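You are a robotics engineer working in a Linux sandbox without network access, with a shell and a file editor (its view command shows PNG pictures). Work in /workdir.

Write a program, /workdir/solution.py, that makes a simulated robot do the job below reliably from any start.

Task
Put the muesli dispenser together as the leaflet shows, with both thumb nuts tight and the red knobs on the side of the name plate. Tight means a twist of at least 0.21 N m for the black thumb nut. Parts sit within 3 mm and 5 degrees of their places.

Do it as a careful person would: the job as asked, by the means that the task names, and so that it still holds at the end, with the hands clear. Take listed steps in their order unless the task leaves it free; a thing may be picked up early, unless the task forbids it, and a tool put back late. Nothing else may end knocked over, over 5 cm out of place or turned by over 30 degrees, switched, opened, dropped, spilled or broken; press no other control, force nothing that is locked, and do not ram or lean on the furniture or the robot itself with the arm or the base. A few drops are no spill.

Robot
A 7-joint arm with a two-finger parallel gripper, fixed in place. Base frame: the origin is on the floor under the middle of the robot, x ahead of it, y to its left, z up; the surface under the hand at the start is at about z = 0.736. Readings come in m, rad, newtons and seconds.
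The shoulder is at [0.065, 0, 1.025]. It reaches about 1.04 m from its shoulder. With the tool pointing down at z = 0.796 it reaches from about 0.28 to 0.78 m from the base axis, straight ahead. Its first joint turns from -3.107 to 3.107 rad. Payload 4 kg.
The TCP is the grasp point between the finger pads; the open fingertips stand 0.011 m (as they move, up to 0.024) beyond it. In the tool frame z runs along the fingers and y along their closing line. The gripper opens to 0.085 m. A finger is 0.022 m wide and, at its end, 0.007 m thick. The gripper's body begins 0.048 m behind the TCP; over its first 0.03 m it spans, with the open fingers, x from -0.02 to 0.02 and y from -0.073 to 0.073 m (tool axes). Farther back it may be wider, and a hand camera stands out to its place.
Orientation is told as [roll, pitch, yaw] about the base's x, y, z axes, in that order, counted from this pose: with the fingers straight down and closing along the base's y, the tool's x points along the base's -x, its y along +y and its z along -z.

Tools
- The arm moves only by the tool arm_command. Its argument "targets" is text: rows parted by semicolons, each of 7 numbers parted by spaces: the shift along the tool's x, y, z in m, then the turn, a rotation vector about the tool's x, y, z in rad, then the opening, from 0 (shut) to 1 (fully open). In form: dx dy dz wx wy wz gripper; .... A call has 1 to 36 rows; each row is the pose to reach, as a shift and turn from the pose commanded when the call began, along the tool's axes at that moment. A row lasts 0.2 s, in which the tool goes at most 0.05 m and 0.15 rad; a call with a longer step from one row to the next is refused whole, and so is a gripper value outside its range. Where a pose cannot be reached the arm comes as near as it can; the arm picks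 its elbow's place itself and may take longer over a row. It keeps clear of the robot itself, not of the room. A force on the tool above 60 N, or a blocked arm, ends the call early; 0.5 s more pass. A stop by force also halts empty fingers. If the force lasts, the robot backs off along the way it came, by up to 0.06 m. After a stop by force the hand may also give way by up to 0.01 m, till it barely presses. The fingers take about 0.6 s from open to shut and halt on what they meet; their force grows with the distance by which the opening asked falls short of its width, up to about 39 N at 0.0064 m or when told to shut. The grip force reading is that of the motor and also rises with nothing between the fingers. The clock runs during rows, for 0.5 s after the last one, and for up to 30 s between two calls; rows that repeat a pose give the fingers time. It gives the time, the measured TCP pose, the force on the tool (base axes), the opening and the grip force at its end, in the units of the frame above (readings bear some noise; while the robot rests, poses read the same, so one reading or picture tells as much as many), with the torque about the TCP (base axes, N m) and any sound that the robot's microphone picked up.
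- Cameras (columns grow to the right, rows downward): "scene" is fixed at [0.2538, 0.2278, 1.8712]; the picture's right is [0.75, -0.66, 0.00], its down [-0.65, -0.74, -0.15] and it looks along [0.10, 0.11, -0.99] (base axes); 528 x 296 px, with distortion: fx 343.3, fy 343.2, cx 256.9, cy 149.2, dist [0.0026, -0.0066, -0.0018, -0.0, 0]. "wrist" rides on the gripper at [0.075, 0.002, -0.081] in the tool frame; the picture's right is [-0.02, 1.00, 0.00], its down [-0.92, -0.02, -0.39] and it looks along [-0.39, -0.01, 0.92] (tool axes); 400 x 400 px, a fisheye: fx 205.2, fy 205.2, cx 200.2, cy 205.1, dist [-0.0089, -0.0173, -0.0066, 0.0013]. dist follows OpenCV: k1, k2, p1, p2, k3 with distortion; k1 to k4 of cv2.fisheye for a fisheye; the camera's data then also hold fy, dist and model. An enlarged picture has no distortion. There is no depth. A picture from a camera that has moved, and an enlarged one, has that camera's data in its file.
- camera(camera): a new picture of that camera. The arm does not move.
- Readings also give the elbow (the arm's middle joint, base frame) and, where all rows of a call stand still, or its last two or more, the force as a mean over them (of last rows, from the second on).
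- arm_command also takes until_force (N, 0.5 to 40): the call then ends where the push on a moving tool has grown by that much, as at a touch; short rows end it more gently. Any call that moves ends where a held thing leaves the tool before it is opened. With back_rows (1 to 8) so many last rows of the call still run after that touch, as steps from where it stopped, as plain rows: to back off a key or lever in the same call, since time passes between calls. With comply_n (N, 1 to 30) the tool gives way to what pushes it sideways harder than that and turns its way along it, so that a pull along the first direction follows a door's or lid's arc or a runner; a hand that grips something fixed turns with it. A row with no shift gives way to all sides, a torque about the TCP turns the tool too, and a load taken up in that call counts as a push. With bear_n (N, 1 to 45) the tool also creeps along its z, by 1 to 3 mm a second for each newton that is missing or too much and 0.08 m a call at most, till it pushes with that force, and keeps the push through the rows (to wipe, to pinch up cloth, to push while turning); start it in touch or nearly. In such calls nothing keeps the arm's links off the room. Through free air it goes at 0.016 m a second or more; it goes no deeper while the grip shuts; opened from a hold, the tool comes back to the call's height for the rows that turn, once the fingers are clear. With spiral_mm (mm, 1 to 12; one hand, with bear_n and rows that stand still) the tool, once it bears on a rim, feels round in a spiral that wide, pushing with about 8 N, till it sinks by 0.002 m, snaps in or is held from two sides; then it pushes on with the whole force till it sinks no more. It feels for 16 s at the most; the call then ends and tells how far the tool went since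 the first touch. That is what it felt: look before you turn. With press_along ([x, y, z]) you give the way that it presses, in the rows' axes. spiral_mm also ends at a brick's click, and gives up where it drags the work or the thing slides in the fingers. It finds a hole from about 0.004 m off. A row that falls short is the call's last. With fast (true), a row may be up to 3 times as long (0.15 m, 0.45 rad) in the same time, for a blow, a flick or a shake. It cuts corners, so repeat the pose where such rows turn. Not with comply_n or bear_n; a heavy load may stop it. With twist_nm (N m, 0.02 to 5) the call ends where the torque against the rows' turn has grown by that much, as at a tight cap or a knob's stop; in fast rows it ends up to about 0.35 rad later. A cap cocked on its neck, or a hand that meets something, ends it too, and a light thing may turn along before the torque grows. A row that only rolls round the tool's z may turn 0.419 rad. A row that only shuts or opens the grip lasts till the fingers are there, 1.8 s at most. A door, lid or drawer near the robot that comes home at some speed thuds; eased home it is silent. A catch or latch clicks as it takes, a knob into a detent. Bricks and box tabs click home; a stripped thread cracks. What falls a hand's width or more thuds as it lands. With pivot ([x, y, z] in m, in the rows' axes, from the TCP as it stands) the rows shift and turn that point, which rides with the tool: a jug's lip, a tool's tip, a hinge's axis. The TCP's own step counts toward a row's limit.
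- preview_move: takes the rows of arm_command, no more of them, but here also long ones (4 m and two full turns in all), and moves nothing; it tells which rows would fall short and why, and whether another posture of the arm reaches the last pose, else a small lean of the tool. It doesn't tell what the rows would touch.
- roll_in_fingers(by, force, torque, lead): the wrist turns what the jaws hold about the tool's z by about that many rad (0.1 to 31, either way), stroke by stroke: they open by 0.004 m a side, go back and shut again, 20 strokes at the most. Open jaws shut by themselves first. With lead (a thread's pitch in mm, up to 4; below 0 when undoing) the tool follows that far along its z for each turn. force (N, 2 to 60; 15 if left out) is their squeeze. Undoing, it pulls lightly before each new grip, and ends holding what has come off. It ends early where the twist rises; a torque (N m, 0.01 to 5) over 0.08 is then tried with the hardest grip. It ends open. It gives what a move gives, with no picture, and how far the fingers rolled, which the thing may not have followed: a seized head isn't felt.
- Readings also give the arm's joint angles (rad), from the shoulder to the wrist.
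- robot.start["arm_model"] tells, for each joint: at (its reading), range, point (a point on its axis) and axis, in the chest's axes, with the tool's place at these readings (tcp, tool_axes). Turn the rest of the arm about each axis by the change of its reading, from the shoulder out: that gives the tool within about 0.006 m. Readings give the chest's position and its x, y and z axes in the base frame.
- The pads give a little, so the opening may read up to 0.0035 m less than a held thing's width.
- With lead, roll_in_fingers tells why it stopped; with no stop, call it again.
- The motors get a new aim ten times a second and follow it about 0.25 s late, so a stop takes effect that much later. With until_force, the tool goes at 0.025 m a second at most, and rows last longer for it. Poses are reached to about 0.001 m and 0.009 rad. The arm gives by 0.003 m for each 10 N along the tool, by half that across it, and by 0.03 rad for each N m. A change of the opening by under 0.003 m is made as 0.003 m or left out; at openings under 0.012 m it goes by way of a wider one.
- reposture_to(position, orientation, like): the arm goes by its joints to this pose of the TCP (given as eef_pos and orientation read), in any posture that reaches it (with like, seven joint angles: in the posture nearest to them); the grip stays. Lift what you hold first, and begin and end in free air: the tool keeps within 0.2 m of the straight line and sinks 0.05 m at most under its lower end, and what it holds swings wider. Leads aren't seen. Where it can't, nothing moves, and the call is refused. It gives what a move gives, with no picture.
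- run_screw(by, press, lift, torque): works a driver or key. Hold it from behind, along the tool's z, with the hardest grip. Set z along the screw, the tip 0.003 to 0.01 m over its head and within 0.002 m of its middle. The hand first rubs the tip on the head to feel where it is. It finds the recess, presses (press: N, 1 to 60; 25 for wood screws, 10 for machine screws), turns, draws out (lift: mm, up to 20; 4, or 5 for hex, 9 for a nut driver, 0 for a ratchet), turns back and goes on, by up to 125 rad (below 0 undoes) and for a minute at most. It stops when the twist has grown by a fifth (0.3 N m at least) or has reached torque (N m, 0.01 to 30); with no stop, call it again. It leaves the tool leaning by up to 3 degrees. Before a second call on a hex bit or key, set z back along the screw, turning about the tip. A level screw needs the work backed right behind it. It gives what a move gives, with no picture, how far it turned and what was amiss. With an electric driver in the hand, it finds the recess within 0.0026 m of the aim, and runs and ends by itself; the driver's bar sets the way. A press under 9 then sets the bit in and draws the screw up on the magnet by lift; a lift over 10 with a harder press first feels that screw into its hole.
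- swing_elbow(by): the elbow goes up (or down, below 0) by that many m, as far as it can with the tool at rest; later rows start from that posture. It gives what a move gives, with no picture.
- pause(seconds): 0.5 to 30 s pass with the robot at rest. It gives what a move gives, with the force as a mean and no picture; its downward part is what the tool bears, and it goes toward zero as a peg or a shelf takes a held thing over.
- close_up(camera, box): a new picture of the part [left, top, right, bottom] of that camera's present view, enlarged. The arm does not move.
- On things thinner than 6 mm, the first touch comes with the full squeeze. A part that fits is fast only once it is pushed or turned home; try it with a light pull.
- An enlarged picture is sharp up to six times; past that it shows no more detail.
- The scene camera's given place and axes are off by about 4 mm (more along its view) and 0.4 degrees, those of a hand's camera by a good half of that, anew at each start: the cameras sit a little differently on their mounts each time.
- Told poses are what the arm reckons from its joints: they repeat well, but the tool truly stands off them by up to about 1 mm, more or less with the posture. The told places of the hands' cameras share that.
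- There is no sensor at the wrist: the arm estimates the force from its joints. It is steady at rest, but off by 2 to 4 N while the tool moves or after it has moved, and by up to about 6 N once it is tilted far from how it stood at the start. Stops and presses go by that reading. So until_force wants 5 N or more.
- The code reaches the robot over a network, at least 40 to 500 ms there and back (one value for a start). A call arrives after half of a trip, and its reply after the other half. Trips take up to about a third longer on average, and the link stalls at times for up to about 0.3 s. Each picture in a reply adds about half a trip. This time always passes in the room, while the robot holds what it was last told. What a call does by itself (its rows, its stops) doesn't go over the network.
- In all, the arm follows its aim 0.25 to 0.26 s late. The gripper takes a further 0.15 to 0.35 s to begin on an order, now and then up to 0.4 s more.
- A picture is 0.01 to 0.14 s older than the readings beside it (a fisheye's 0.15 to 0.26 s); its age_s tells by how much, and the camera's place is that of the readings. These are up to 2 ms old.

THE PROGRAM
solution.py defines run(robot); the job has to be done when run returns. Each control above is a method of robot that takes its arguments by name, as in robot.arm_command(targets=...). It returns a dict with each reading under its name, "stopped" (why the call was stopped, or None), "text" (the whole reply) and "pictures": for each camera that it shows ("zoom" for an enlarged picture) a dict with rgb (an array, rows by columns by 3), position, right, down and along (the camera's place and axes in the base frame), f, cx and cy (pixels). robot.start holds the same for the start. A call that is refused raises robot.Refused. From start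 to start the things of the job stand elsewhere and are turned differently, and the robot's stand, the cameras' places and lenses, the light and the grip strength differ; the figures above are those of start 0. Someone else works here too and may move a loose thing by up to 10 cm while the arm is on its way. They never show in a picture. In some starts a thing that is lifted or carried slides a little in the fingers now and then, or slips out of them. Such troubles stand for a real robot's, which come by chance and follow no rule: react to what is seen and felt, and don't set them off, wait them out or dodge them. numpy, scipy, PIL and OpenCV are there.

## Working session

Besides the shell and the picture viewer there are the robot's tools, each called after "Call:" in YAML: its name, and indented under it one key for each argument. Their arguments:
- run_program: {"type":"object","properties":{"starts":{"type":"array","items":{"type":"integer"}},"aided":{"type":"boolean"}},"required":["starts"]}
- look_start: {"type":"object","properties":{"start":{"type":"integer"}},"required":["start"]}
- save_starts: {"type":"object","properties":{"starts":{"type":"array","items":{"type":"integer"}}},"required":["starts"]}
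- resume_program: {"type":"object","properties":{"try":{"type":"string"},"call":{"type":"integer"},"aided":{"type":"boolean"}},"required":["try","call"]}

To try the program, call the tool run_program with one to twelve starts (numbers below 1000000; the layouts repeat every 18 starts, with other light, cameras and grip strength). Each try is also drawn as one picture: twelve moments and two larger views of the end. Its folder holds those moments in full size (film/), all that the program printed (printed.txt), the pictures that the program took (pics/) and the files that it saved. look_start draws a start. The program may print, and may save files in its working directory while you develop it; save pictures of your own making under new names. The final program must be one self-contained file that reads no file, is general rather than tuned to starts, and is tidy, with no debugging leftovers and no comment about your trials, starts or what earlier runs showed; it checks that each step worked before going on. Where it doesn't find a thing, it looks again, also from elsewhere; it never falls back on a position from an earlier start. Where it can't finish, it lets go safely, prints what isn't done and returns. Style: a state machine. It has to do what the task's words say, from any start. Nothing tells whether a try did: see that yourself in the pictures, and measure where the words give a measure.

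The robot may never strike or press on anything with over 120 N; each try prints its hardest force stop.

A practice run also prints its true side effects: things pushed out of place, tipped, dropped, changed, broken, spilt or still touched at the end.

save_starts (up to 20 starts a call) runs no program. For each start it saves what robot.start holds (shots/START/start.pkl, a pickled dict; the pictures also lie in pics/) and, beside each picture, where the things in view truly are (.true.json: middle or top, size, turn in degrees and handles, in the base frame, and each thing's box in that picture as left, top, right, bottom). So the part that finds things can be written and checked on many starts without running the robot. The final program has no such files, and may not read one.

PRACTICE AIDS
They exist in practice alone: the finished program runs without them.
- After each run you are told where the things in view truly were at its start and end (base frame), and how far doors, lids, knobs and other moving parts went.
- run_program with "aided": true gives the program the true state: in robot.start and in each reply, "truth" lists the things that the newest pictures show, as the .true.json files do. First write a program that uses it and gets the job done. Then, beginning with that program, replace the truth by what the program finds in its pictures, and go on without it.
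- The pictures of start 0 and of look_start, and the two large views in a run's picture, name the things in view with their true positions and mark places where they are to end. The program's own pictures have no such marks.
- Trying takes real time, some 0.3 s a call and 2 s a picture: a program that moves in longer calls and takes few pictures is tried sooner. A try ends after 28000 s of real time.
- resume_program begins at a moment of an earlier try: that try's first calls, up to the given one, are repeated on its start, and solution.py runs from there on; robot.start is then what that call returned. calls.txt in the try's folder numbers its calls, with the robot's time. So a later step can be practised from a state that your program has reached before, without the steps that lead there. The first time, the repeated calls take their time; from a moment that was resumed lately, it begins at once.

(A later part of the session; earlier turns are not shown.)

```bash
cd /workdir && ls && cat tmp/a.txt | tail -30; wc -l src/*.py; tail -60 runs/020_start162/log.txt
```

```text
__pycache__
dev
lg.sh
mk.sh
mont.py
pics
runs
shots
solution.py
src
st.sh
start0
tmp
lid (149,0,0):X111=1 (149,0,0):X133=1 (149,0,0):X136=2 (149,0,0):oD=13 (180,0,0):oD=17 t524
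    97 src/a_geom.py
   202 src/b_shape.py
   195 src/c_parts.py
   155 src/c_parts2.py
   292 src/d_vision.py
   215 src/e_search.py
   199 src/f_arm.py
   216 src/g_plan.py
   718 src/h_job.py
  2289 total
   c1470 t1839 arm_ [357.4 352.7 997.8] F [1. 0. 2.] Tz -0.04 w85.0 g0 q3567 [ 1.  -0.4  0.7 -1.9]  EXTRA {'out of reach, approached as far as the arm can': "row 2 (row 2: the arm would meet the robot's body; short by 0.006 m and 0.07 rad)"}
   c1471 t1841 arm_ [357.4 352.7 997.8] F [1. 0. 2.] Tz -0.03 w85.0 g0 q3567 [ 1.  -0.4  0.7 -1.9]  EXTRA {'out of reach, approached as far as the arm can': "row 2 (row 2: the arm would meet the robot's body; short by 0.006 m and 0.07 rad)"}
   c1472 t1842 arm_ [357.4 352.7 997.8] F [2. 0. 2.] Tz -0.04 w85.0 g0 q3567 [ 1.  -0.4  0.7 -1.9]  EXTRA {'out of reach, approached as far as the arm can': "row 2 (row 2: the arm would meet the robot's body; short by 0.006 m and 0.07 rad)"}
   c1473 t1843 arm_ [357.4 352.7 997.8] F [1. 0. 2.] Tz -0.04 w85.0 g0 q3567 [ 1.  -0.4  0.7 -1.9]  EXTRA {'out of reach, approached as far as the arm can': "row 2 (row 2: the arm would meet the robot's body; short by 0.006 m and 0.07 rad)"}
   c1474 t1844 arm_ [357.4 352.7 997.8] F [1. 0. 2.] Tz -0.07 w85.0 g0 q3567 [ 1.  -0.4  0.7 -1.9]  EXTRA {'out of reach, approached as far as the arm can': "row 2 (row 2: the arm would meet the robot's body; short by 0.006 m and 0.07 rad)"}
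   c1475 t1846 arm_ [357.4 352.7 997.8] F [ 1. -0.  2.] Tz -0.03 w85.0 g0 q3567 [ 1.  -0.4  0.7 -1.9]  EXTRA {'out of reach, approached as far as the arm can': "row 2 (row 2: the arm would meet the robot's body; short by 0.006 m and 0.07 rad)"}
   c1476 t1847 arm_ [357.4 352.7 997.8] F [ 1. -0.  2.] Tz -0.03 w85.0 g0 q3567 [ 1.  -0.4  0.7 -1.9]  EXTRA {'out of reach, approached as far as the arm can': "row 2 (row 2: the arm would meet the robot's body; short by 0.006 m and 0.07 rad)"}
   c1477 t1848 arm_ [357.4 352.7 997.8] F [1. 0. 2.] Tz -0.04 w85.0 g0 q3567 [ 1.  -0.4  0.7 -1.9]  EXTRA {'out of reach, approached as far as the arm can': "row 2 (row 2: the arm would meet the robot's body; short by 0.006 m and 0.07 rad)"}
   c1478 t1849 arm_ [357.4 352.7 997.8] F [2. 0. 2.] Tz -0.03 w85.0 g0 q3567 [ 1.  -0.4  0.7 -1.9]  EXTRA {'out of reach, approached as far as the arm can': "row 2 (row 2: the arm would meet the robot's body; short by 0.006 m and 0.07 rad)"}
   c1479 t1850 arm_ [357.4 352.7 997.8] F [2. 0. 2.] Tz -0.03 w85.0 g0 q3567 [ 1.  -0.4  0.7 -1.9]  EXTRA {'out of reach, approached as far as the arm can': "row 2 (row 2: the arm would meet the robot's body; short by 0.006 m and 0.07 rad)"}
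   c1480 t1852 arm_ [357.4 352.7 997.8] F [2. 0. 2.] Tz -0.04 w85.0 g0 q3567 [ 1.  -0.4  0.7 -1.9]  EXTRA {'out of reach, approached as far as the arm can': "row 2 (row 2: the arm would meet the robot's body; short by 0.006 m and 0.07 rad)"}
   c1481 t1853 arm_ [357.4 352.7 997.8] F [1. 0. 2.] Tz -0.03 w85.0 g0 q3567 [ 1.  -0.4  0.7 -1.9]  EXTRA {'out of reach, approached as far as the arm can': "row 2 (row 2: the arm would meet the robot's body; short by 0.006 m and 0.07 rad)"}
   c1482 t1854 arm_ [357.4 352.7 997.8] F [1. 0. 2.] Tz -0.05 w85.0 g0 q3567 [ 1.  -0.4  0.7 -1.9]  EXTRA {'out of reach, approached as far as the arm can': "row 2 (row 2: the arm would meet the robot's body; short by 0.006 m and 0.07 rad)"}
   c1483 t1855 arm_ [357.4 352.7 997.8] F [2. 0. 2.] Tz -0.04 w85.0 g0 q3567 [ 1.  -0.4  0.7 -1.9]  EXTRA {'out of reach, approached as far as the arm can': "row 2 (row 2: the arm would meet the robot's body; short by 0.006 m and 0.07 rad)"}
   c1484 t1856 arm_ [357.4 352.7 997.8] F [1. 0. 2.] Tz -0.05 w85.0 g0 q3567 [ 1.  -0.4  0.7 -1.9]  EXTRA {'out of reach, approached as far as the arm can': "row 2 (row 2: the arm would meet the robot's body; short by 0.006 m and 0.07 rad)"}
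   c1485 t1858 arm_ [357.4 352.7 997.8] F [1. 0. 2.] Tz -0.05 w85.0 g0 q3567 [ 1.  -0.4  0.7 -1.9]  EXTRA {'out of reach, approached as far as the arm can': "row 2 (row 2: the arm would meet the robot's body; short by 0.006 m and 0.07 rad)"}
   c1486 t1859 arm_ [357.4 352.7 997.8] F [1. 0. 2.] Tz -0.05 w85.0 g0 q3567 [ 1.  -0.4  0.7 -1.9]  EXTRA {'out of reach, approached as far as the arm can': "row 2 (row 2: the arm would meet the robot's body; short by 0.006 m and 0.07 rad)"}
   c1487 t1860 arm_ [357.4 352.7 997.8] F [1. 0. 2.] Tz -0.05 w85.0 g0 q3567 [ 1.  -0.4  0.7 -1.9]  EXTRA {'out of reach, approached as far as the arm can': "row 2 (row 2: the arm would meet the robot's body; short by 0.006 m and 0.07 rad)"}
   c1488 t1861 arm_ [357.4 352.7 997.8] F [1. 0. 2.] Tz -0.04 w85.0 g0 q3567 [ 1.  -0.4  0.7 -1.9]  EXTRA {'out of reach, approached as far as the arm can': "row 2 (row 2: the arm would meet the robot's body; short by 0.006 m and 0.07 rad)"}
   c1489 t1862 arm_ [357.4 352.7 997.8] F [1. 0. 2.] Tz -0.05 w85.0 g0 q3567 [ 1.  -0.4  0.7 -1.9]  EXTRA {'out of reach, approached as far as the arm can': "row 2 (row 2: the arm would meet the robot's body; short by 0.006 m and 0.07 rad)"}
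   c1490 t1864 arm_ [357.4 352.7 997.8] F [1. 0. 2.] Tz -0.07 w85.0 g0 q3567 [ 1.  -0.4  0.7 -1.9]  EXTRA {'out of reach, approached as far as the arm can': "row 2 (row 2: the arm would meet the robot's body; short by 0.006 m and 0.07 rad)"}
   c1491 t1865 arm_ [357.4 352.7 997.8] F [ 2. -0.  2.] Tz -0.04 w85.0 g0 q3567 [ 1.  -0.4  0.7 -1.9]  EXTRA {'out of reach, approached as far as the arm can': "row 2 (row 2: the arm would meet the robot's body; short by 0.006 m and 0.07 rad)"}
   c1492 t1866 arm_ [357.4 352.7 997.8] F [1. 0. 2.] Tz -0.07 w85.0 g0 q3567 [ 1.  -0.4  0.7 -1.9]  EXTRA {'out of reach, approached as far as the arm can': "row 2 (row 2: the arm would meet the robot's body; short by 0.006 m and 0.07 rad)"}
   c1493 t1867 arm_ [357.4 352.7 997.8] F [1. 0. 2.] Tz -0.06 w85.0 g0 q3567 [ 1.  -0.4  0.7 -1.9]  EXTRA {'out of reach, approached as far as the arm can': "row 2 (row 2: the arm would meet the robot's body; short by 0.006 m and 0.07 rad)"}
   c1494 t1869 arm_ [357.4 352.7 997.8] F [ 1. -0.  2.] Tz -0.05 w85.0 g0 q3567 [ 1.  -0.4  0.7 -1.9]  EXTRA {'out of reach, approached as far as the arm can': "row 2 (row 2: the arm would meet the robot's body; short by 0.006 m and 0.07 rad)"}
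   c1495 t1870 arm_ [357.4 352.7 997.8] F [1. 0. 2.] Tz -0.05 w85.0 g0 q3567 [ 1.  -0.4  0.7 -1.9]  EXTRA {'out of reach, approached as far as the arm can': "row 2 (row 2: the arm would meet the robot's body; short by 0.006 m and 0.07 rad)"}
   c1496 t1871 arm_ [357.4 352.7 997.8] F [1. 0. 2.] Tz -0.05 w85.0 g0 q3567 [ 1.  -0.4  0.7 -1.9]  EXTRA {'out of reach, approached as far as the arm can': "row 2 (row 2: the arm would meet the robot's body; short by 0.006 m and 0.07 rad)"}
   c1497 t1872 arm_ [357.4 352.7 997.8] F [1. 0. 2.] Tz -0.06 w85.0 g0 q3567 [ 1.  -0.4  0.7 -1.9]  EXTRA {'out of reach, approached as far as the arm can': "row 2 (row 2: the arm would meet the robot's body; short by 0.006 m and 0.07 rad)"}
   c1498 t1873 arm_ [357.4 352.7 997.8] F [1. 0. 2.] Tz -0.06 w85.0 g0 q3567 [ 1.  -0.4  0.7 -1.9]  EXTRA {'out of reach, approached as far as the arm can': "row 2 (row 2: the arm would meet the robot's body; short by 0.006 m and 0.07 rad)"}
   c1499 t1874 arm_ [357.4 352.7 997.8] F [ 1. -0.  2.] Tz -0.04 w85.0 g0 q3567 [ 1.  -0.4  0.7 -1.9]  EXTRA {'out of reach, approached as far as the arm can': "row 2 (row 2: the arm would meet the robot's body; short by 0.006 m and 0.07 rad)"}
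   c1500 t1876 arm_ [357.4 352.7 997.8] F [1. 0. 2.] Tz -0.06 w85.0 g0 q3567 [ 1.  -0.4  0.7 -1.9]  EXTRA {'out of reach, approached as far as the arm can': "row 2 (row 2: the arm would meet the robot's body; short by 0.006 m and 0.07 rad)"}
Traceback (most recent call last):
  File "solution.py", line 2392, in run
    try: _run(_R(robot))
         ~~~~^^^^^^^^^^^
  File "solution.py", line 2289, in run
    Job(robot).run()
    ~~~~~~~~~~~~~~^^
  File "solution.py", line 1622, in run
    state = self.enter(state)
  File "solution.py", line 2383, in _enter
    try: return state()
                ~~~~~^^
  File "solution.py", line 2079, in approach
    self.travel(within_reach(self.grip.drawn_off(part.pose @ self.grip.pose, height)))
    ~~~~~~~~~~~^^^^^^^^^^^^^^^^^^^^^^^^^^^^^^^^^^^^^^^^^^^^^^^^^^^^^^^^^^^^^^^^^^^^^^^
  File "solution.py", line 1732, in travel
    self.expect(arm.follow(rows + [goal] * 2), goal)
                ~~~~~~~~~~^^^^^^^^^^^^^^^^^^^
  File "solution.py", line 1304, in follow
    stopped = self.send(rows[1:], poses[len(rows) - 2] if touching else None, **options)
  File "solution.py", line 1312, in send
    stopped = self.note(self.robot.arm_command(targets=targets, **options))
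                        ~~~~~~~~~~~~~~~~~~~~~~^^^^^^^^^^^^^^^^^^^^^^^^^^^^
  File "solution.py", line 2315, in g
    if _S['calls'] > MOST_CALLS: raise _Stop()
                                 ^^^^^^^^^^^^^
<run_path>._Stop

END real 2309
```

```bash
cd /workdir && cat src/h_job.py
```

```text
# ------------------------------------------------------------------- the job

TABLE_ABOUT = 0.74
IN_HAND = (2 * MM, 0.3 * MM, 1 * MM, 0.7 * DEG, 3 * DEG, 0.3 * DEG, 0)
SAGGING = (2.5 * MM, 0.4 * MM, 1.5 * MM, 2 * DEG, 3 * DEG, 1.5 * DEG, 0)
ON_STUD = (0.7 * MM, 0.7 * MM, 1.5 * MM, 0, 0, 0.1, 0)
STANDING = (1.5 * MM, 1.5 * MM, 0.5 * MM, 0, 0, 0.5 * DEG, 0)
NUDGES = np.vstack([(0, 0), circle(1.3, 6)[[0, 3, 1, 4, 2, 5]], circle(2.3, 12)[1::2]])
TIGHT, MOST_ATTEMPTS = 0.25, 16


class Trouble(Exception):
    """A step did not go as planned. The place, if there is one, wants another look."""

    def __init__(self, message, place=None):
        super().__init__(message)
        self.place = place


@dataclass
class Errand:
    """One part is taken in a grip, to its seat (turned into a like pose) or to a spot on the table."""
    part: Body
    grip: Grip
    turned: np.ndarray = None
    spot: np.ndarray = None
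    misses: int = 0
    height: float = 0.0


class Job:
    """A state machine: each state is a method that gives the next state, or None at the end."""

    def __init__(self, robot):
        self.arm = Arm(robot)
        self.room = Room(TABLE_ABOUT)
        self.steps = leaflet_steps()
        self.built = {"base": np.eye(4)}
        self.grips = {}
        self.errand = self.load = self.gripped = self.focus = self.anchor = None
        self.surveyed = False
        self.views, self.mirages = [], []
        self.attempts = 0

    def run(self):
        state = self.unfold
        while state:
            try:
                state = self.enter(state)
            except (Trouble, self.arm.robot.Refused) as trouble:
                print(f"{state.__name__}: {trouble}")
                self.focus = getattr(trouble, "place", None)
                self.attempts += 1
                state = None if state == self.finish else self.recover if self.attempts < MOST_ATTEMPTS else self.finish
        print("Not done: " + ", ".join(step.name for step in self.steps) if self.steps else "The dispenser is put together.")

    def enter(self, state):
        return state()

    # ---- what is known

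    @property
    def step(self):
        return self.steps[0]

    @property
    def scale(self):
        return self.room.stand.size * MM

    @property
    def part(self):
        return self.errand.part

    @property
    def grip(self):
        return self.errand.grip

    @property
    def entry(self):
        """The height over its seat at which the part of the present step is still free."""
        return self.step.entry * self.scale + 4 * MM

    @property
    def short(self):
        return self.step.short * self.scale

    @property
    def lead(self):
        """How far a nut sinks for each radian."""
        return THREAD_PITCH * self.scale / (2 * math.pi)

    def held(self):
        return self.load.at(self.arm.pose @ self.load.pose)

    def height(self):
        return self.held().position[2] - self.seat()[2, 3]

    def seat(self):
        """Where the part of the present step belongs."""
        return self.room.stand.pose @ self.built[self.step.support] @ frame(np.array(self.step.seat) * self.scale)

    def goals(self):
        """The poses in which the part of the present step may be let go."""
        turns = WHEEL_TURNS if self.step.kind == "wheel" else (0,)
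        return [self.seat() @ frame(UP * self.short, turn(Y * angle * DEG)) for angle in turns]

    def turned_to(self, pose):
        return frame(rotation=(inverse(self.seat()) @ pose)[:3, :3])

    def aim(self, x=0.0, y=0.0, z=0.0, tilt=(0, 0, 0)):
        """A pose for the load, set off from its seat; after each miss the aim lies a little elsewhere."""
        nudge = NUDGES[self.errand.misses] * self.step.play * MM
        return raised(self.seat() @ frame((*nudge, 0)) @ self.errand.turned @ frame((x, y, 0), turn(tilt)), z)

    def tool_for(self, pose):
        return pose @ inverse(self.load.pose)

    def sits(self, part, distance, angle):
        off, askew = misfit(part.kind, part.pose, self.seat())
        return off < distance and askew < angle

    def on_stud(self, part):
        offset = part.position - self.seat()[:3, 3]
        return part.kind == "nut" and norm(offset[:2]) < 3 * MM and self.sits(part, self.entry, 15 * DEG)

    def wanted(self):
        """The loose parts that the present step can use, the nearest to its seat first."""
        return sorted((body for body in self.room.loose if body.kind == self.step.kind),
                      key=lambda body: norm(body.position - self.seat()[:3, 3]))

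    def missing(self):
        kinds = [step.kind for step in self.steps]
        for body in self.room.loose:
            kinds.remove(body.kind)
        return kinds

    def middle_bearing(self):
        """The scene camera looks at the middle of the work."""
        eye = told_pose(self.arm.lenses["scene"].data)
        return bearing_of(eye[:3, 3] + eye[:3, 2] * (self.room.table - eye[2, 3]) / eye[2, 2])[0]

    # ---- moving

    def expect(self, stopped, goal):
        distance, angle = gap_between(self.arm.pose, goal)
        if stopped or distance > 6 * MM or angle > 3 * DEG:
            raise Trouble(stopped or "the arm fell short")

    def move(self, goal, **options):
        self.expect(self.arm.line(goal, **options), goal)

    def travel(self, goal):
        arm = self.arm
        legs = self.room.route(arm.pose, goal, arm.opening, self.load)
        if legs is None:
            raise Trouble("there is no free way")
        pace = 0.7 if self.load else 1.0
        rows = [pose for leg in legs if max(gap_between(leg[0], leg[-1])) > 1e-4 for pose in paced(leg, pace)]
        self.expect(arm.follow(rows + [goal] * 2), goal)
        if not self.load and goal[2, 3] > self.room.table + OVERVIEW:
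            arm.raise_elbow()

    def touch(self, goal, speed, force=8):
        """Go toward the goal; tells whether something was met on the way."""
        stopped = self.arm.line(goal, speed=speed, rest=0, touching=True, until_force=force)
        if self.load and not self.holds():
            raise Trouble("the part left the fingers")
        return bool(stopped)

    def holds(self):
        return self.arm.opening > 1 * MM and abs(self.arm.opening - self.grip.width) < 5 * MM

    def lookout(self, bearing, radius, height=0.39, lean=15 * DEG, spin=0.0):
        room = self.room
        pose = within_reach(pose_of([bearing, radius, room.table + height, 0, -lean, spin]))
        for _ in range(12):
            if room.free_space(pose, self.arm.opening, room.bodies(), limit=0.04) < 0.03:
                pose = within_reach(raised(pose, 0.02))
        return pose

    def let_go(self, pose):
        """Leave the part in that pose and draw the fingers away."""
        arm = self.arm
        self.part.pose, self.load = pose, None
        self.room.loose.append(self.part)
        arm.grip(self.grip.gape)
        self.move(within_reach(self.grip.drawn_off(arm.pose, 0.05)), speed=0.06)

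    # ---- looking

    def views_of(self, body):
        views = [self.arm.look(body.point(sight[:3]), sight[3] * body.size * MM) for sight in KINDS[body.kind].sights]
        return [view for view in views if view]

    def look_down(self, outward):
        spot = (self.arm.pose @ self.arm.eye)[:3, 3] * (1, 1, 0) + UP * self.room.table
        return self.arm.look(spot + unit((spot - SHOULDER) * (1, 1, 0)) * outward, 0.23)

    def charts(self):
        """A chart of all that was looked over, and one of the place in question if there is one."""
        table = self.room.table
        sheets = [Sheet(view, table) for view in self.views]
        near = None if self.focus is None else Chart(sheets, table, self.focus, 0.3)
        middle = np.mean([sheet.eye for sheet in sheets], 0)
        return Chart(sheets, table, middle, 0.66) if self.surveyed else near, near

    def fit_stand(self, views, others):
        """Find the stand near to where it was last seen well, or else where it was pushed."""
        room = self.room
        stand = room.stand.at(raised(self.anchor, room.table - self.anchor[2, 3]))
        others = room.bodies(but=room.stand) + others
        fit = near = Fit(stand, views, others, stand.pose, STANDING)
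        if fit.count > 40:
            if fit.share < 0.6:
                fit = likelier(fit, Fit(stand, views, others, stand.pose, ON_TABLE, 14 * MM))
            if fit.share < 0.3:
                raise Trouble("the base is not where it was", stand.position)
            room.stand = fit.body
            if fit.share > 0.75 and (fit is not near or gap_between(fit.body.pose, stand.pose)[0] > 2 * MM):
                self.anchor = fit.body.pose
        return fit

    def fit_part(self, part, views):
        """Find how a loose part lies; it may also be turned so that it looks nearly the same."""
        others, about = self.room.bodies(but=part), frame(part.centre)
        freedom = ON_TABLE if self.room.rests(part) else LOOSE
        if self.on_stud(part):
            part, freedom = part.at(upright(part.position, yaw_of(part.pose))), ON_STUD
        fit = best_seen(Fit(start, views, others, about, freedom) for start in lookalikes(part))
        if fit.share < 0.7:
            fit = likelier(fit, Fit(fit.body, views, others, about, LOOSE, 10 * MM))
        return fit

    def fit_load(self, views):
        """Find how the part sits in the fingers."""
        tool, freedom = self.arm.pose, SAGGING if KINDS[self.load.kind].sags else IN_HAND
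        held = self.load.at(tool @ self.gripped)
        fit, slid = fit_in_fingers(held, tool @ self.grip.pinch, freedom, views, self.room.bodies())
        if slid:
            self.gripped = inverse(tool) @ fit.body.pose
        if fit.share < 0.3:
            raise Trouble("the part is not seen in the fingers")
        self.load = fit.body.at(inverse(tool) @ fit.body.pose)
        return fit

    def fit_seated(self, part, views):
        """Find how a part lies that should be on its seat."""
        self.fit_stand(views, [])
        seat, others, axis = self.seat(), self.room.bodies(but=part), KINDS[part.kind].axis
        home = frame(seat[:3, 3], turn(shortest_turn(part.pose[:3, :3] @ axis, seat[:3, :3] @ axis)) @ part.pose[:3, :3])
        freedom = np.array(SEATED) + np.r_[0, 0, 0, axis, 0] * (10 * DEG if KINDS[part.kind].spins else 0)
        fit = likelier(Fit(part.at(home), views, others, home, freedom, 3 * MM),
                       Fit(part, views, others, part.pose, LOOSE, 6 * MM))
        for lift, *tilt in ON_RAILS if part.kind == "pan" else ():
            cocked = home @ frame(UP * lift * MM, turn(np.array([*tilt, 0]) * DEG))
            fit = likelier(fit, Fit(part.at(cocked), views, others, cocked, ON_TABLE, 5 * MM), 0.04)
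        part.pose = fit.body.pose
        return fit

    def measure(self):
        """Look at the load and the stand; gives the load's height over its seat."""
        views = self.views_of(self.held())
        self.fit_load(views)
        self.fit_stand(views, [self.held()])
        return self.height()

    def sightings(self, kind, chart, near):
        """Fits for the parts of a kind, with their merits, in batches: the likelier ways of lying first."""
        stand, bodies = self.room.stand, self.room.bodies()
        body = Body(kind, SHAPES[kind], frame(), stand.size)
        rests = rest_poses(body)
        for poses in (rests[:1], rests[1:]):
            yield best_fits([place for pose in poses for place in chart.places(pose, 6, bodies)], self.views, bodies)
        if kind == self.step.kind:
            places = [(0.6, body.at(raised(self.seat(), height))) for height in (0, self.entry - 4 * MM)]
            yield best_fits(places, self.views, bodies, LOOSE)
        if near:
            for poses, heights in ((rests, np.arange(1, 25, 2) * LAYER), (tilted_poses(body), (0, 3 * LAYER))):
                places = [place for pose in poses for place in near.places(pose, 3, [stand], 3, heights=heights)]
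                over = [place for place in places if (np.abs(stand.local(place[1].centre)[:2]) < PLATE_HALF).all()]
                for some in (over, [place for place in places if place not in over]):
                    yield best_fits(some, self.views, bodies, LOOSE)

    def find(self, kind, charts):
        """Note the missing parts of a kind. A doubtful sighting counts only once the whole table was looked over."""
        room, count, rated, found = self.room, self.missing().count(kind), [], []
        built = [Body(kind, SHAPES[kind], room.stand.pose @ pose, room.stand.size)
                 for name, pose in self.built.items() if name.endswith(kind)]
        for batch, sightings in enumerate(self.sightings(kind, *charts) if count else ()):
            for merit, fit in sightings:
                fit.share -= 0.15 * sum(fit.body.is_like(mirage) for mirage in self.mirages)
                if fit.share > SURE or self.surveyed:
                    rated.append((merit + fit.share - 0.08 * min(batch, 3), fit))
            found = []
            for _, fit in sorted(rated, key=lambda pair: -pair[0]):
                others = room.loose + [other.body for other in found]
                apart = all(norm(fit.body.centre - other.centre) > 0.02 for other in others + built)
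                if len(found) < count and apart and clearance(fit.body, [room.stand] + others) > -3 * MM:
                    found.append(fit)
            if sum(fit.share > SURE for fit in found) == count:
                break
        room.loose += [fit.body for fit in found]
        return found

    def doubt(self, part, why):
        """Forget a part, so that it is looked for anew."""
        self.room.loose.remove(part)
        self.mirages.append(part)
        return Trouble(why, part.centre)

    # ---- choosing an errand

    def direct_errand(self, parts):
        for goal in self.goals():
            best, bound = None, math.inf
            for part in parts:
                plan = self.room.transfer(part, goal, self.entry, self.grips[part.kind], bound)
                if plan:
                    bound, grip, part.pose, left = plan
                    best = Errand(part, grip, self.turned_to(left))
            if best:
                return best
        return None

    def errand_aside(self, part, rest, next_grips=()):
        """An errand to a pose of rest on a free spot, where one of the next grips can be taken."""
        room, obstacles = self.room, self.room.bodies(but=part)
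        takers = room.workable(part, APPROACH, ranked(self.grips[part.kind], part.kind, part.pose, rest.pose), obstacles, 8)
        for ways in room.standings(part, rest) if takers else ():
            best, bound = None, math.inf
            for there in ways:
                later = min([grip.cost + room.stance(grip, there, APPROACH, obstacles)[0] for grip in next_grips], default=0)
                plan = later < bound and room.transfer(part, there.pose, APPROACH, takers, bound - later)
                if plan:
< truncated lines 337-415 >
...age[::8, ::8], (0, 1)) for view in self.views], 0)
        places = chart.places(Body("base", SHAPES["base"], frame(), 0.96), 3)
        room.stand = best_body(places, self.views, [], (*ON_TABLE[:2], 0.01, 0, 0, 0.1, 0.04))
        if not room.stand:
            raise Trouble("the base is not in sight")
        facing = self.middle_bearing() - math.pi / 2 + np.arange(-45, 45, 1.2) * DEG
        places = [place for size in np.arange(0.83, 1.04, 0.025) for place in
                  chart.places(Body("leaflet", SHAPES["leaflet"], frame(), size), 1, yaws=facing)]
        room.leaflet = best_body(places, self.views, [room.stand], (*ON_TABLE[:6], 0.02))
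        return self.calibrate

    def calibrate(self):
        room, views = self.room, []
        bearing, radius = bearing_of(room.stand.position)
        for spin, height, lean, inward in ((2.4, 0.27, 0, 0), (1.3, 0.22, 0.3, 0.1), (0, 0.36, 0.1, 0),
                                           (-1.3, 0.22, 0, 0.03), (-2.4, 0.26, 0.4, 0.1)):
            self.travel(self.lookout(bearing, min(radius - inward, 0.58), height, lean, spin))
            views += self.views_of(room.stand)
        calibrate(self.arm.lenses["wrist"], [room.stand], views + nearest_views(self.views, room.stand, 4), [])
        if min(share_seen(room.stand, [view], []) for view in views) < 0.45:
            self.arm.lenses["wrist"].error = np.eye(4)
            raise Trouble("the base is not where it was")
        room.table, self.anchor = room.stand.position[2], room.stand.pose
        if room.leaflet:
            leaflet = room.leaflet.at(raised(room.leaflet.pose, room.table - room.leaflet.position[2]))
            room.leaflet = best_body([(1, leaflet)], self.views, [room.stand], (*ON_TABLE[:6], 0.02)) or leaflet
        self.grips = {kind: grips_for(kind, room.stand.size) for kind in KINDS}
        return self.find_parts

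    def look_about(self):
        self.views, self.surveyed = [], False
        bearing, radius = bearing_of(self.focus)
        for aside, inward in ((-0.11, 0.12), (0, 0), (0.11, 0.12)):
            self.travel(self.lookout(bearing + aside / radius, np.clip(radius - inward, 0.33, 0.62)))
            self.views += filter(None, [self.arm.look(self.focus * (1, 1, 0) + UP * self.room.table, 0.23)])
        return self.review

    def review(self):
        """Forget the parts that are no longer where they were, and follow the stand if it was moved."""
        room = self.room
        for body in [room.stand] + room.loose:
            others = room.bodies(but=body)
            fit = Fit(body, nearest_views(self.views, body, 3), others, body.pose, SEATED, 3 * MM, 2 * MM)
            if fit.count > 30 and fit.share < 0.45:
                if body is room.stand:
                    room.stand = best_body(self.charts()[0].places(resting(body), 3), self.views, others, ON_TABLE) or body
                    self.anchor = room.stand.pose
                else:
                    room.loose.remove(body)
        return self.find_parts

    def find_parts(self):
        charts = self.charts()
        for kind in ("deck", "pan", "grate", "hopper", "lid", "chute", "wheel", "nut"):
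            self.find(kind, charts)
        self.room.note_top()
        if self.missing() and not self.surveyed:
            return self.survey
        if self.step.kind in self.missing() or self.missing() and not self.attempts:
            raise Trouble("not in sight: " + ", ".join(self.missing()), self.seat()[:3, 3] if self.attempts % 2 else None)
        self.focus = None
        return self.choose

    # ---- states: taking a part

    def choose(self):
        self.errand, self.views = None, []
        if not self.steps:
            return self.finish
        if self.arm.twisted:
            self.straighten(bearing_of(self.arm.pose[:3, 3])[0])
        if self.focus is not None:
            return self.look_about
        if self.step.kind in self.missing():
            return self.survey
        if self.step.kind != "nut" and self.sits(self.wanted()[0], 6 * MM, 8 * DEG):
            return self.inspect
        return self.plan

    def plan(self):
        self.attempts += 1
        if self.attempts > MOST_ATTEMPTS:
            return self.finish
        parts = self.wanted()
        strays = [part for part in parts if not self.room.rests(part)]
        self.errand = next(filter(None, self.errands(strays[:1] or parts)), None)
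        if not self.errand:
            raise self.doubt((strays or parts)[0], f"there is no way to take the {self.step.name}")
        return self.approach

    def approach(self):
        room, part, views = self.room, self.part, []
        for height in (OVERVIEW, APPROACH):
            self.travel(within_reach(self.grip.drawn_off(part.pose @ self.grip.pose, height)))
            if height == OVERVIEW:
                self.arm.grip(self.grip.gape)
            fresh = self.views_of(part)
            views += fresh
            found = self.fit_part(part, views).body
            if share_seen(found, fresh, room.bodies(but=part)) < 0.45:
                raise self.doubt(part, f"the {part.kind} is not where it was")
            turned, part.pose = gap_between(found.pose, part.pose)[1], found.pose
            if self.on_stud(part):
                part.pose = upright(part.position, yaw_of(part.pose))
            if turned > 40 * DEG or not room.admits(part.pose @ self.grip.pose, self.grip.gape, part):
                return self.plan
        return self.grasp

    def grasp(self):
        arm, tool = self.arm, self.part.pose @ self.grip.pose
        self.touch(tool, 0.025, force=10)
        if gap_between(arm.pose, tool)[0] > 4 * MM:
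            raise Trouble("something is in the fingers' way")
        arm.grip(0)
        if not self.holds():
            raise Trouble("the fingers missed")
        self.room.loose.remove(self.part)
        self.gripped = frame((inverse(arm.pose) @ tool)[:3, 3] * (1, 0, 1)) @ inverse(self.grip.shut.pose)
        self.load = self.part.at(self.gripped)
        return self.tighten if self.on_stud(self.part) else self.lift

    def lift(self):
        above = raised(self.arm.pose, APPROACH)
        if self.room.rests(self.part):
            self.move(above, speed=0.08)
        elif self.touch(above, 0.025, force=15):
            raise Trouble("the part is caught")
        self.fit_load(self.views_of(self.held()))
        return self.bring if self.errand.spot is None else self.set_down

    def set_down(self):
        spot = self.errand.spot
        self.travel(within_reach(self.tool_for(raised(spot, 0.03))))
        self.fit_load(self.views_of(self.held()))
        if not self.touch(self.tool_for(raised(spot, 4 * MM)), 0.025):
            self.touch(self.tool_for(raised(spot, -1 * MM)), 0.006)
        self.let_go(spot)
        return self.choose

    # ---- states: fitting a part

    def bring(self):
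        self.travel(within_reach(self.tool_for(self.aim(z=self.entry + HOVER))))
        return self.align

    def align(self):
        arm = self.arm
        for attempt in range(6):
            low = self.measure() < self.entry + 4 * MM
            miss = np.linalg.norm((self.held().corners() - self.load.at(self.aim()).corners())[:, :2], axis=1).max()
            if not self.room.admits(self.tool_for(self.aim(z=self.short + 1 * MM)), self.grip.width):
                raise Trouble("the part has slid too far in the fingers")
            if low and miss < (0.4 * self.step.play + 0.25 * attempt) * MM:
                break
            # The arm makes no very short moves, so each correction goes by way of a pose higher up.
            above, goal = (self.tool_for(self.aim(z=self.entry + more)) for more in (8 * MM, 0))
            self.expect(arm.follow(paced([arm.pose, above], 0.2) + paced([above, goal], 0.15) + [goal]), goal)
        return self.start_thread if self.step.kind == "nut" else self.insert

    def insert(self):
        for x, y, z, *tilt in CORNER_FIRST if self.step.kind == "pan" else ((0, 0, self.step.short + 3, 0, 0),):
            met = self.touch(self.tool_for(self.aim(x * MM, y * MM, z * self.scale, np.array([*tilt, 0]) * DEG)), 0.015)
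        if not met or self.height() < self.short + 5 * MM:
            self.touch(self.tool_for(self.aim(z=self.short - 0.7 * MM)), 0.006)
        # A part that sticks again and again deep in its guide is let go; the check after that decides.
        leeway = max(self.short + 1 * MM, 2.7 * MM, min(self.errand.misses, 3) * self.entry / 14)
        return self.release if self.measure() < leeway else self.retry

    def retry(self):
        self.move(raised(self.arm.pose, max(self.entry - self.height(), 4 * MM)), speed=0.04)
        if self.errand.misses + 1 == len(NUDGES):
            raise Trouble("the part does not go home")
        self.errand.misses += 1
        return self.align

    def stroke(self, direction):
        """Swing the hand about the stud as far as it is free to go; clockwise, it sinks with the thread.

        Gives the angle, and whether the twist on the way rose to that of a tight nut.
        """
        arm, errand, aims = self.arm, self.errand, []
        lead, watch = (self.lead, {"twist_nm": TIGHT}) if direction == CLOCKWISE else (0, {})
        for angle in np.arange(0, 3.3, 0.1):
            aim = self.aim(z=max(errand.height - lead * angle, 0), tilt=UP * direction * angle)
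            if aims and not self.room.lets_swing(self.tool_for(aim), direction, self.grip.gape, self.room.bodies()):
                break
            aims.append(aim)
        tools = [self.tool_for(aim) for aim in aims]
        stopped = arm.follow(paced([arm.pose] + tools, 1.0), touching=True, **watch)
        resisted = bool(stopped) and ("twist" in stopped or "torque" in stopped)
        if resisted:
            reached = np.argmin([gap_between(arm.pose, tool)[1] for tool in tools])
            stopped = arm.follow(paced([arm.pose] + tools[reached + 1:-1] + tools[-1:], 1.0), touching=True)
        self.expect(stopped, tools[-1])
        errand.turned, errand.height = self.turned_to(aims[-1]), aims[-1][2, 3] - self.seat()[2, 3]
        return 0.1 * (len(aims) - 1), resisted

    def start_thread(self):
        """Press the nut on the stud, turn it, and try with a light pull whether the thread has taken."""
        errand, turned = self.errand, self.errand.turned
        self.touch(self.tool_for(self.aim(z=self.entry - 8 * MM)), 0.005, force=6)
        errand.height = self.height()
        self.stroke(CLOCKWISE)
        self.move(self.tool_for(self.aim(z=errand.height + 1 * MM)), speed=0.005, touching=True)
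        self.touch(self.tool_for(self.aim(z=errand.height + 6 * MM)), 0.004, force=6)
        if self.height() > errand.height + 3.5 * MM:
            errand.turned = turned
            return self.retry
        self.move(self.tool_for(self.aim(z=errand.height + 0.5 * MM)), speed=0.005, touching=True)
        self.let_go(raised(self.seat() @ errand.turned, errand.height))
        return self.plan

    def tighten(self):
        """Run the nut down its whole thread, and on till it resists in two strokes in a row."""
        arm, errand, turned, resisted = self.arm, self.errand, 0.0, []
        errand.turned, errand.height = self.turned_to(self.part.pose), max(self.height(), 0)
        self.load = self.load.at(inverse(arm.pose) @ self.aim(z=errand.height))
        for _ in range(80):
            angle, hard = self.stroke(CLOCKWISE)
            turned, resisted = turned + angle, resisted + [hard]
            if turned > THREAD_TURN and all(resisted[-2:]) or turned > 1.5 * THREAD_TURN:
                break
            arm.grip(self.grip.gape)
            self.stroke(-CLOCKWISE)
            arm.grip(0)
            if not self.holds():
                raise Trouble("the nut left its stud")
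        if not any(resisted[-4:]):
            print(f"The fingers slip on the {self.step.name} before the twist reads {TIGHT} N m.")
        self.let_go(self.aim())
        return self.check

    def release(self):
        self.let_go(self.held().pose)
        return self.check

    def seen_home(self):
        part = self.wanted()[0]
        self.views += self.views_of(part)
        fit = self.fit_seated(part, self.views)
        if fit.share < 0.3:
            raise Trouble(f"the {self.step.name} is not seen in its place", part.centre)
        return self.sits(part, (1.5 if part.kind == "nut" else 2.6) * MM, 4 * DEG)

    def check(self):
        """A glossy part shows too little from one side."""
        return self.accept if self.seen_home() and not self.part.shape.glossy else self.inspect

    def inspect(self):
        """Look at the seat from a little way off."""
        part = self.wanted()[0]
        bearing, radius = bearing_of(part.centre)
        top = part.corners()[:, 2].max() - self.room.table
        self.travel(self.lookout(bearing, radius - 0.15, top + 0.06, 25 * DEG))
        return self.accept if self.seen_home() else self.plan

    def accept(self):
        room, part = self.room, self.wanted()[0]
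        local, seat = inverse(room.stand.pose) @ part.pose, inverse(room.stand.pose) @ self.seat()
        self.built[self.step.name] = upright((*local[:2, 3], seat[2, 3]), wrap(yaw_of(local), math.pi))
        room.loose.remove(part)
        room.stand = room.stand.joined(part)
        self.steps.pop(0)
        self.attempts, self.mirages = 0, []
        return self.choose

    # ---- states: when something went wrong, and the end

    def recover(self):
        arm = self.arm
        if self.errand:
            self.grip.cost += 0.1
        if self.load and self.holds() and self.errand.spot is None:
            self.errand.spot = self.spot_for_load()
            if not self.touch(within_reach(raised(arm.pose, APPROACH)), 0.025, force=12):
                if arm.twisted:
                    self.straighten(bearing_of(arm.pose[:3, 3])[0])
                return self.set_down
        if self.errand and self.focus is None:
            self.focus = (self.held() if self.load else self.part).centre
        self.empty_hand()
        self.errand = None
        if arm.twisted:
            self.straighten(bearing_of(arm.pose[:3, 3])[0])
        return self.survey if self.focus is None else self.look_about

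    def empty_hand(self):
        """Lower what is held till it rests, open the fingers and draw them up."""
        arm = self.arm
        if self.load and self.holds():
            arm.line(raised(arm.pose, self.room.table - self.held().bottom), speed=0.025, until_force=8)
        self.load = None
        if arm.asked == 0:
            arm.grip(max(self.grip.gape, arm.opening + 0.012))
        clear = self.grip.drawn_off(arm.pose, APPROACH) if self.errand else raised(arm.pose, 0.02)
        arm.line(within_reach(clear), speed=0.025, until_force=15)

    def finish(self):
        self.empty_hand()
        self.travel(self.lookout(self.middle_bearing() + 0.9, 0.46, 0.45))


def run(robot):
    Job(robot).run()
```

```bash
cd /workdir && sed -n 335,417p src/h_job.py; cat src/f_arm.py
```

```text
                plan = later < bound and room.transfer(part, there.pose, APPROACH, takers, bound - later)
                if plan:
                    bound, best = plan[0] + later, plan
            if best:
                part.pose = best[2]
                return Errand(part, best[1], spot=best[3])
        return None

    def errand_to_regrip(self, part):
        """An errand that stands a part where it can be taken in a grip that suits its seat."""
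        for goal in self.goals():
            ranking = ranked(self.grips[part.kind], part.kind, goal)
            grips = self.room.workable(part.at(goal), self.entry, ranking, self.room.bodies(but=part), 6)
            if grips:
                return self.errand_aside(part, resting(part), grips)
        return None

    def errand_for_room(self, part):
        """An errand that takes a loose neighbour out of the hand's way."""
        room, obstacles = self.room, self.room.bodies(but=part)
        grips = ranked(self.grips[part.kind], part.kind, part.pose)
        if not room.workable(part, APPROACH, grips, obstacles, 1):
            for neighbour in sorted(room.loose, key=lambda body: norm(body.centre - part.centre))[1:5]:
                obstacles.remove(neighbour)
                if room.workable(part, APPROACH, grips, obstacles, 1):
                    return self.errand_aside(neighbour, resting(neighbour))
        return None

    def errands(self, parts):
        """What can be done for the present step, the surest first."""
        toppled = [part for part in parts if min(map(lean_of, part.pose @ KINDS[part.kind].likenesses())) > 1]
        yield self.direct_errand([part for part in parts if part not in toppled])
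        yield from map(self.errand_to_regrip, parts)
        for part in toppled:
            yield self.errand_aside(part, resting(part))
            yield self.direct_errand([part])
            for rest in rest_poses(part)[1:]:
                grips = [grip for _, grip in ranked(self.grips[part.kind], part.kind, rest.pose, frame())[:8]]
                yield grips and self.errand_aside(part, rest, grips)
        yield from map(self.errand_for_room, parts)
        yield from (self.errand_aside(part, rest) for part in parts for rest in rest_poses(part))

    def spot_for_load(self):
        """A pose in which the held part can be put down: on a free spot, or else where it was."""
        for ways in self.room.standings(self.part, resting(self.part)):
            stances = [self.room.stance(self.grip.shut, there, APPROACH, self.room.bodies()) for there in ways]
            pose = min(stances, key=lambda stance: stance[0])[1]
            if pose is not None:
                return pose
        return self.part.pose

    # ---- states: finding things

    def straighten(self, bearing):
        """Go up into free air, and there to the posture with the elbow on top."""
        arm = self.arm
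        height = 0.42 + (arm.pose[2, 3] - self.held().bottom if self.load else 0)
        arm.line(within_reach(raised(arm.pose, max(self.room.table + height - arm.pose[2, 3], 0))), speed=0.15)
        if not any(arm.reposture(self.lookout(bearing + aside, 0.45, height)) for aside in (0, 0.5, -0.5)):
            arm.raise_elbow()

    def unfold(self):
        arm = self.arm
        if arm.joints[1] < 0 or abs(arm.joints[2]) > 0.6:
            self.straighten(self.middle_bearing())
        arm.line(within_reach(raised(arm.pose, max(self.room.table + 0.39 - arm.pose[2, 3], 0))), speed=0.2)
        return self.survey

    def survey(self):
        self.views, self.surveyed = self.views[:3] if self.focus is not None else [], True
        middle = self.middle_bearing() + (0, 7, -7)[self.attempts % 3] * DEG
        for radius, lean, bearings, outwards in ((0.6, 15, (55, 33, 11, -11, -33, -55), (0.04, 0.26)),
                                                 (0.35, 0, (-51, -17, 17, 51), (-0.02,))):
            for bearing in bearings:
                self.travel(self.lookout(middle + bearing * DEG, radius, lean=lean * DEG))
                self.views += filter(None, map(self.look_down, outwards))
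        return self.review if self.grips else self.find_base

    def find_base(self):
        room, chart = self.room, self.charts()[0]
        self.arm.lenses["wrist"].ground = np.median([np.median(view.image[::8, ::8], (0, 1)) for view in self.views], 0)
        places = chart.places(Body("base", SHAPES["base"], frame(), 0.96), 3)
        room.stand = best_body(places, self.views, [], (*ON_TABLE[:2], 0.01, 0, 0, 0.1, 0.04))

# ----------------------------------------------------------------------- arm

SHOULDER = np.array([0.06, 0.0, 1.025])
UPPER_ARM, FOREARM, HAND_LENGTH = 0.4208, 0.3143, 0.3095
STRETCH = 0.727
ROW_SHIFT, ROW_TURN, ROW_TIME, MOST_ROWS = 0.046, 0.138, 0.2, 36


def bearing_of(point):
    """Bearing and distance of a point from the first joint's axis."""
    offset = point - SHOULDER
    return math.atan2(offset[1], offset[0]), norm(offset[:2])


def polar_of(pose):
    """A tool pose as bearing, radius, height, lean (two numbers) and spin, about the first joint."""
    bearing, radius = bearing_of(pose[:3, 3])
    axes = turn(-UP * bearing) @ pose[:3, :3]
    lean = shortest_turn(-UP, axes[:, 2])
    axes = turn(-lean) @ axes
    return np.array([bearing, radius, pose[2, 3], lean[0], lean[1], math.atan2(axes[1, 0], axes[0, 0])])


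def pose_of(polar):
    bearing, radius, height, lean_x, lean_y, spin = polar
    position = (SHOULDER[0] + radius * math.cos(bearing), radius * math.sin(bearing), height)
    return frame(position, turn(UP * bearing) @ turn([lean_x, lean_y, 0]) @ turn(UP * spin) @ np.diag([1.0, -1, -1]))


def wrist_of(pose):
    return pose[:3, 3] - HAND_LENGTH * pose[:3, 2]


def joints_for(pose):
    """The joint angles for a tool pose with the elbow on top, or None out of reach."""
    wrist = wrist_of(pose) - SHOULDER
    span = norm(wrist)
    if not 0.26 < span < STRETCH:
        return None
    bend = math.acos((span ** 2 - UPPER_ARM ** 2 - FOREARM ** 2) / (2 * UPPER_ARM * FOREARM))
    rise = math.acos(wrist[2] / span) - math.asin(FOREARM * math.sin(bend) / span)
    bearing = math.atan2(wrist[1], wrist[0])
    hand = (turn(UP * bearing) @ turn([0, rise + bend, 0])).T @ pose[:3, :3] @ np.diag([-1.0, -1, 1])
    flip = 1 if hand[0, 2] > -0.1 * abs(hand[1, 2]) else -1
    return np.array([bearing, rise, 0.0, bend, -math.atan2(flip * hand[1, 2], flip * hand[0, 2]),
                     flip * math.acos(np.clip(hand[2, 2], -1, 1)), -math.atan2(flip * hand[2, 1], -flip * hand[2, 0])])


def strain(pose):
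    """A cost that grows toward the ends of the joints' ranges and for a straight wrist; infinite beyond the ends."""
    joints = joints_for(pose)
    if joints is None or joints[1] < 0.05 or abs(joints[5]) >= 2.0 or abs(joints[6]) > 2.85:
        return math.inf
    if abs(polar_of(pose)[5] - joints[6]) > 1.7:
        return math.inf
    straight = np.clip(0.5 - joints[5], 0, 0.4) * (1 + abs(joints[4]))
    return max(0, 0.6 - joints[3]) + max(0, abs(joints[6]) - 2.4) + 2 * max(0, joints[5] - 1.85) + straight


def within_reach(pose):
    """The pose, drawn in or out and leaned as far as it takes to reach it with the upper arm ahead."""
    polar = polar_of(pose)
    for _ in range(150):
        joints = joints_for(pose_of(polar))
        if joints is None:
            polar[1] -= math.copysign(0.003, norm(wrist_of(pose_of(polar)) - SHOULDER) - 0.5)
        elif joints[5] >= 2.0:
            polar[4] -= 0.01
        elif joints[1] < 0.05:
            polar[1] += 0.003
        else:
            break
    return pose_of(polar)


def arm_spheres(pose):
    """Points along the upper arm and the forearm."""
    joints = joints_for(pose)
    wrist = wrist_of(pose)
    if joints is None:
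        return np.linspace(SHOULDER, wrist, 16)
    elbow = SHOULDER + UPPER_ARM * turn(UP * joints[0]) @ turn([0, joints[1], 0]) @ UP
    return np.vstack([np.linspace(SHOULDER, elbow, 8)[3:], np.linspace(elbow, wrist, 9)])


def paced(path, pace):
    """One pose a row along a finely given path, at that share of top speed, eased at both ends."""
    gaps = [gap_between(a, b) for a, b in zip(path, path[1:])]
    clock = np.cumsum([0] + [max(shift / ROW_SHIFT, angle / ROW_TURN, 1e-9) for shift, angle in gaps]) / pace
    count = math.ceil(clock[-1]) + (2 if clock[-1] * pace > 0.2 else 0)
    speeds = np.minimum(np.minimum(np.arange(count), np.arange(count)[::-1]) + 1, 3)
    poses = []
    for moment in np.cumsum(speeds) / speeds.sum() * clock[-1]:
        k = int(np.clip(np.searchsorted(clock, moment), 1, len(path) - 1))
        poses.append(blend(path[k - 1], path[k], (moment - clock[k - 1]) / (clock[k] - clock[k - 1])))
    return poses


class Arm:
    """Moves the tool to poses in the base frame, and takes pictures."""

    def __init__(self, robot):
        self.robot = robot
        self.note(robot.pause(seconds=0.5))
        self.asked = 1.0
        self.lenses = {name: Lens(name, robot.camera(camera=name)["pictures"][name]) for name in ("wrist", "scene")}
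        self.mount = inverse(self.pose) @ told_pose(self.lenses["wrist"].data)
        self.mount_readings = 1

    def note(self, reply):
        axes = Rotation.from_euler("xyz", reply["orientation"]).as_matrix() @ np.diag([-1.0, 1, -1])
        self.pose, self.give = frame(reply["eef_pos"], axes), np.eye(4)
        self.opening = reply["gripper_width"]
        self.joints = np.array(reply["joint angles"])
        self.torque = np.array(reply["torque"])
        return reply["stopped"]

    @property
    def hand(self):
        return hand_at(self.pose, self.opening)

    @property
    def twisted(self):
        """Whether the arm is far from the posture that the plans count on."""
        return self.joints[1] < -0.1 or abs(self.joints[2]) > 1.2 or abs(self.joints[4]) > 1.8 and self.joints[5] < 0

    @property
    def eye(self):
        """The wrist camera's pose in the tool's frame."""
        return self.mount @ self.lenses["wrist"].error

    def follow(self, poses, touching=False, **options):
        """Run the poses as rows. Gives why the arm stopped early, or None.

        Rows count from the pose last ordered, from which a tool that touches something may stand off.
        """
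        while poses:
            rows, ordered = [np.zeros(6)], self.pose @ self.give
            for step in inverse(ordered) @ np.array(poses[:MOST_ROWS]):
                row = np.concatenate([step[:3, 3], turn_vector(step[:3, :3])])
                if norm(row[:3] - rows[-1][:3]) > 1.06 * ROW_SHIFT or norm(row[3:] - rows[-1][3:]) > 1.06 * ROW_TURN:
                    break
                rows.append(row)
            if len(rows) == 1:
                poses = paced([ordered, poses[0]], 0.5) + poses[1:]
                continue
            stopped = self.send(rows[1:], poses[len(rows) - 2] if touching else None, **options)
            if stopped:
                return stopped
            poses = poses[len(rows) - 1:]
        return None

    def send(self, rows, ordered, **options):
        targets = "; ".join(" ".join(f"{value:.5f}" for value in (*row, self.asked)) for row in rows)
        stopped = self.note(self.robot.arm_command(targets=targets, **options))
        if ordered is not None and not stopped and gap_between(self.pose, ordered)[0] < 0.01:
            self.give = inverse(self.pose) @ ordered
        return stopped

    def line(self, goal, speed=0.12, rest=1, **options):
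        return self.follow(paced([self.pose, goal], speed * ROW_TIME / ROW_SHIFT) + [goal] * rest, **options)

    def reposture(self, goal):
        """Go to the pose by the joints, ending with the elbow on top."""
        angles = Rotation.from_matrix(goal[:3, :3] @ np.diag([-1.0, 1, -1])).as_euler("xyz")
        try:
            self.note(self.robot.reposture_to(position=goal[:3, 3].tolist(), orientation=angles.tolist(),
                                              like=joints_for(goal).tolist()))
        except self.robot.Refused:
            return False
        return True

    def raise_elbow(self):
        if abs(self.joints[2]) > 0.8 and self.joints[5] > 0.4:
            self.note(self.robot.swing_elbow(by=0.3))

    def grip(self, opening):
        self.asked = float(np.clip(opening / FULL_OPENING, 0, 1))
        self.send([np.zeros(6)] * 3, self.pose @ self.give)

    def look(self, point, radius, camera="wrist"):
        """An enlarged picture of a ball about the point, or None if the camera can't show it."""
        lens = self.lenses[camera]
        eye = self.pose @ self.eye if camera == "wrist" else told_pose(lens.data) @ lens.error
        local = carry(inverse(eye), point)
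        if local[2] < 0.45 * norm(local):
            return None
        try:
            picture = self.robot.close_up(camera=camera, box=lens.box(local, radius))["pictures"]["zoom"]
        except self.robot.Refused:
            return None
        if camera == "wrist":
            # The camera's axes are told more finely than the tool's, so they give the tool's pose.
            self.mount_readings += 1
            if self.mount_readings < 16:
                self.mount = blend(self.mount, inverse(self.pose) @ told_pose(picture), 1 / self.mount_readings)
            self.pose = told_pose(picture) @ inverse(self.mount)
        return View(picture, lens, self.hand)
```

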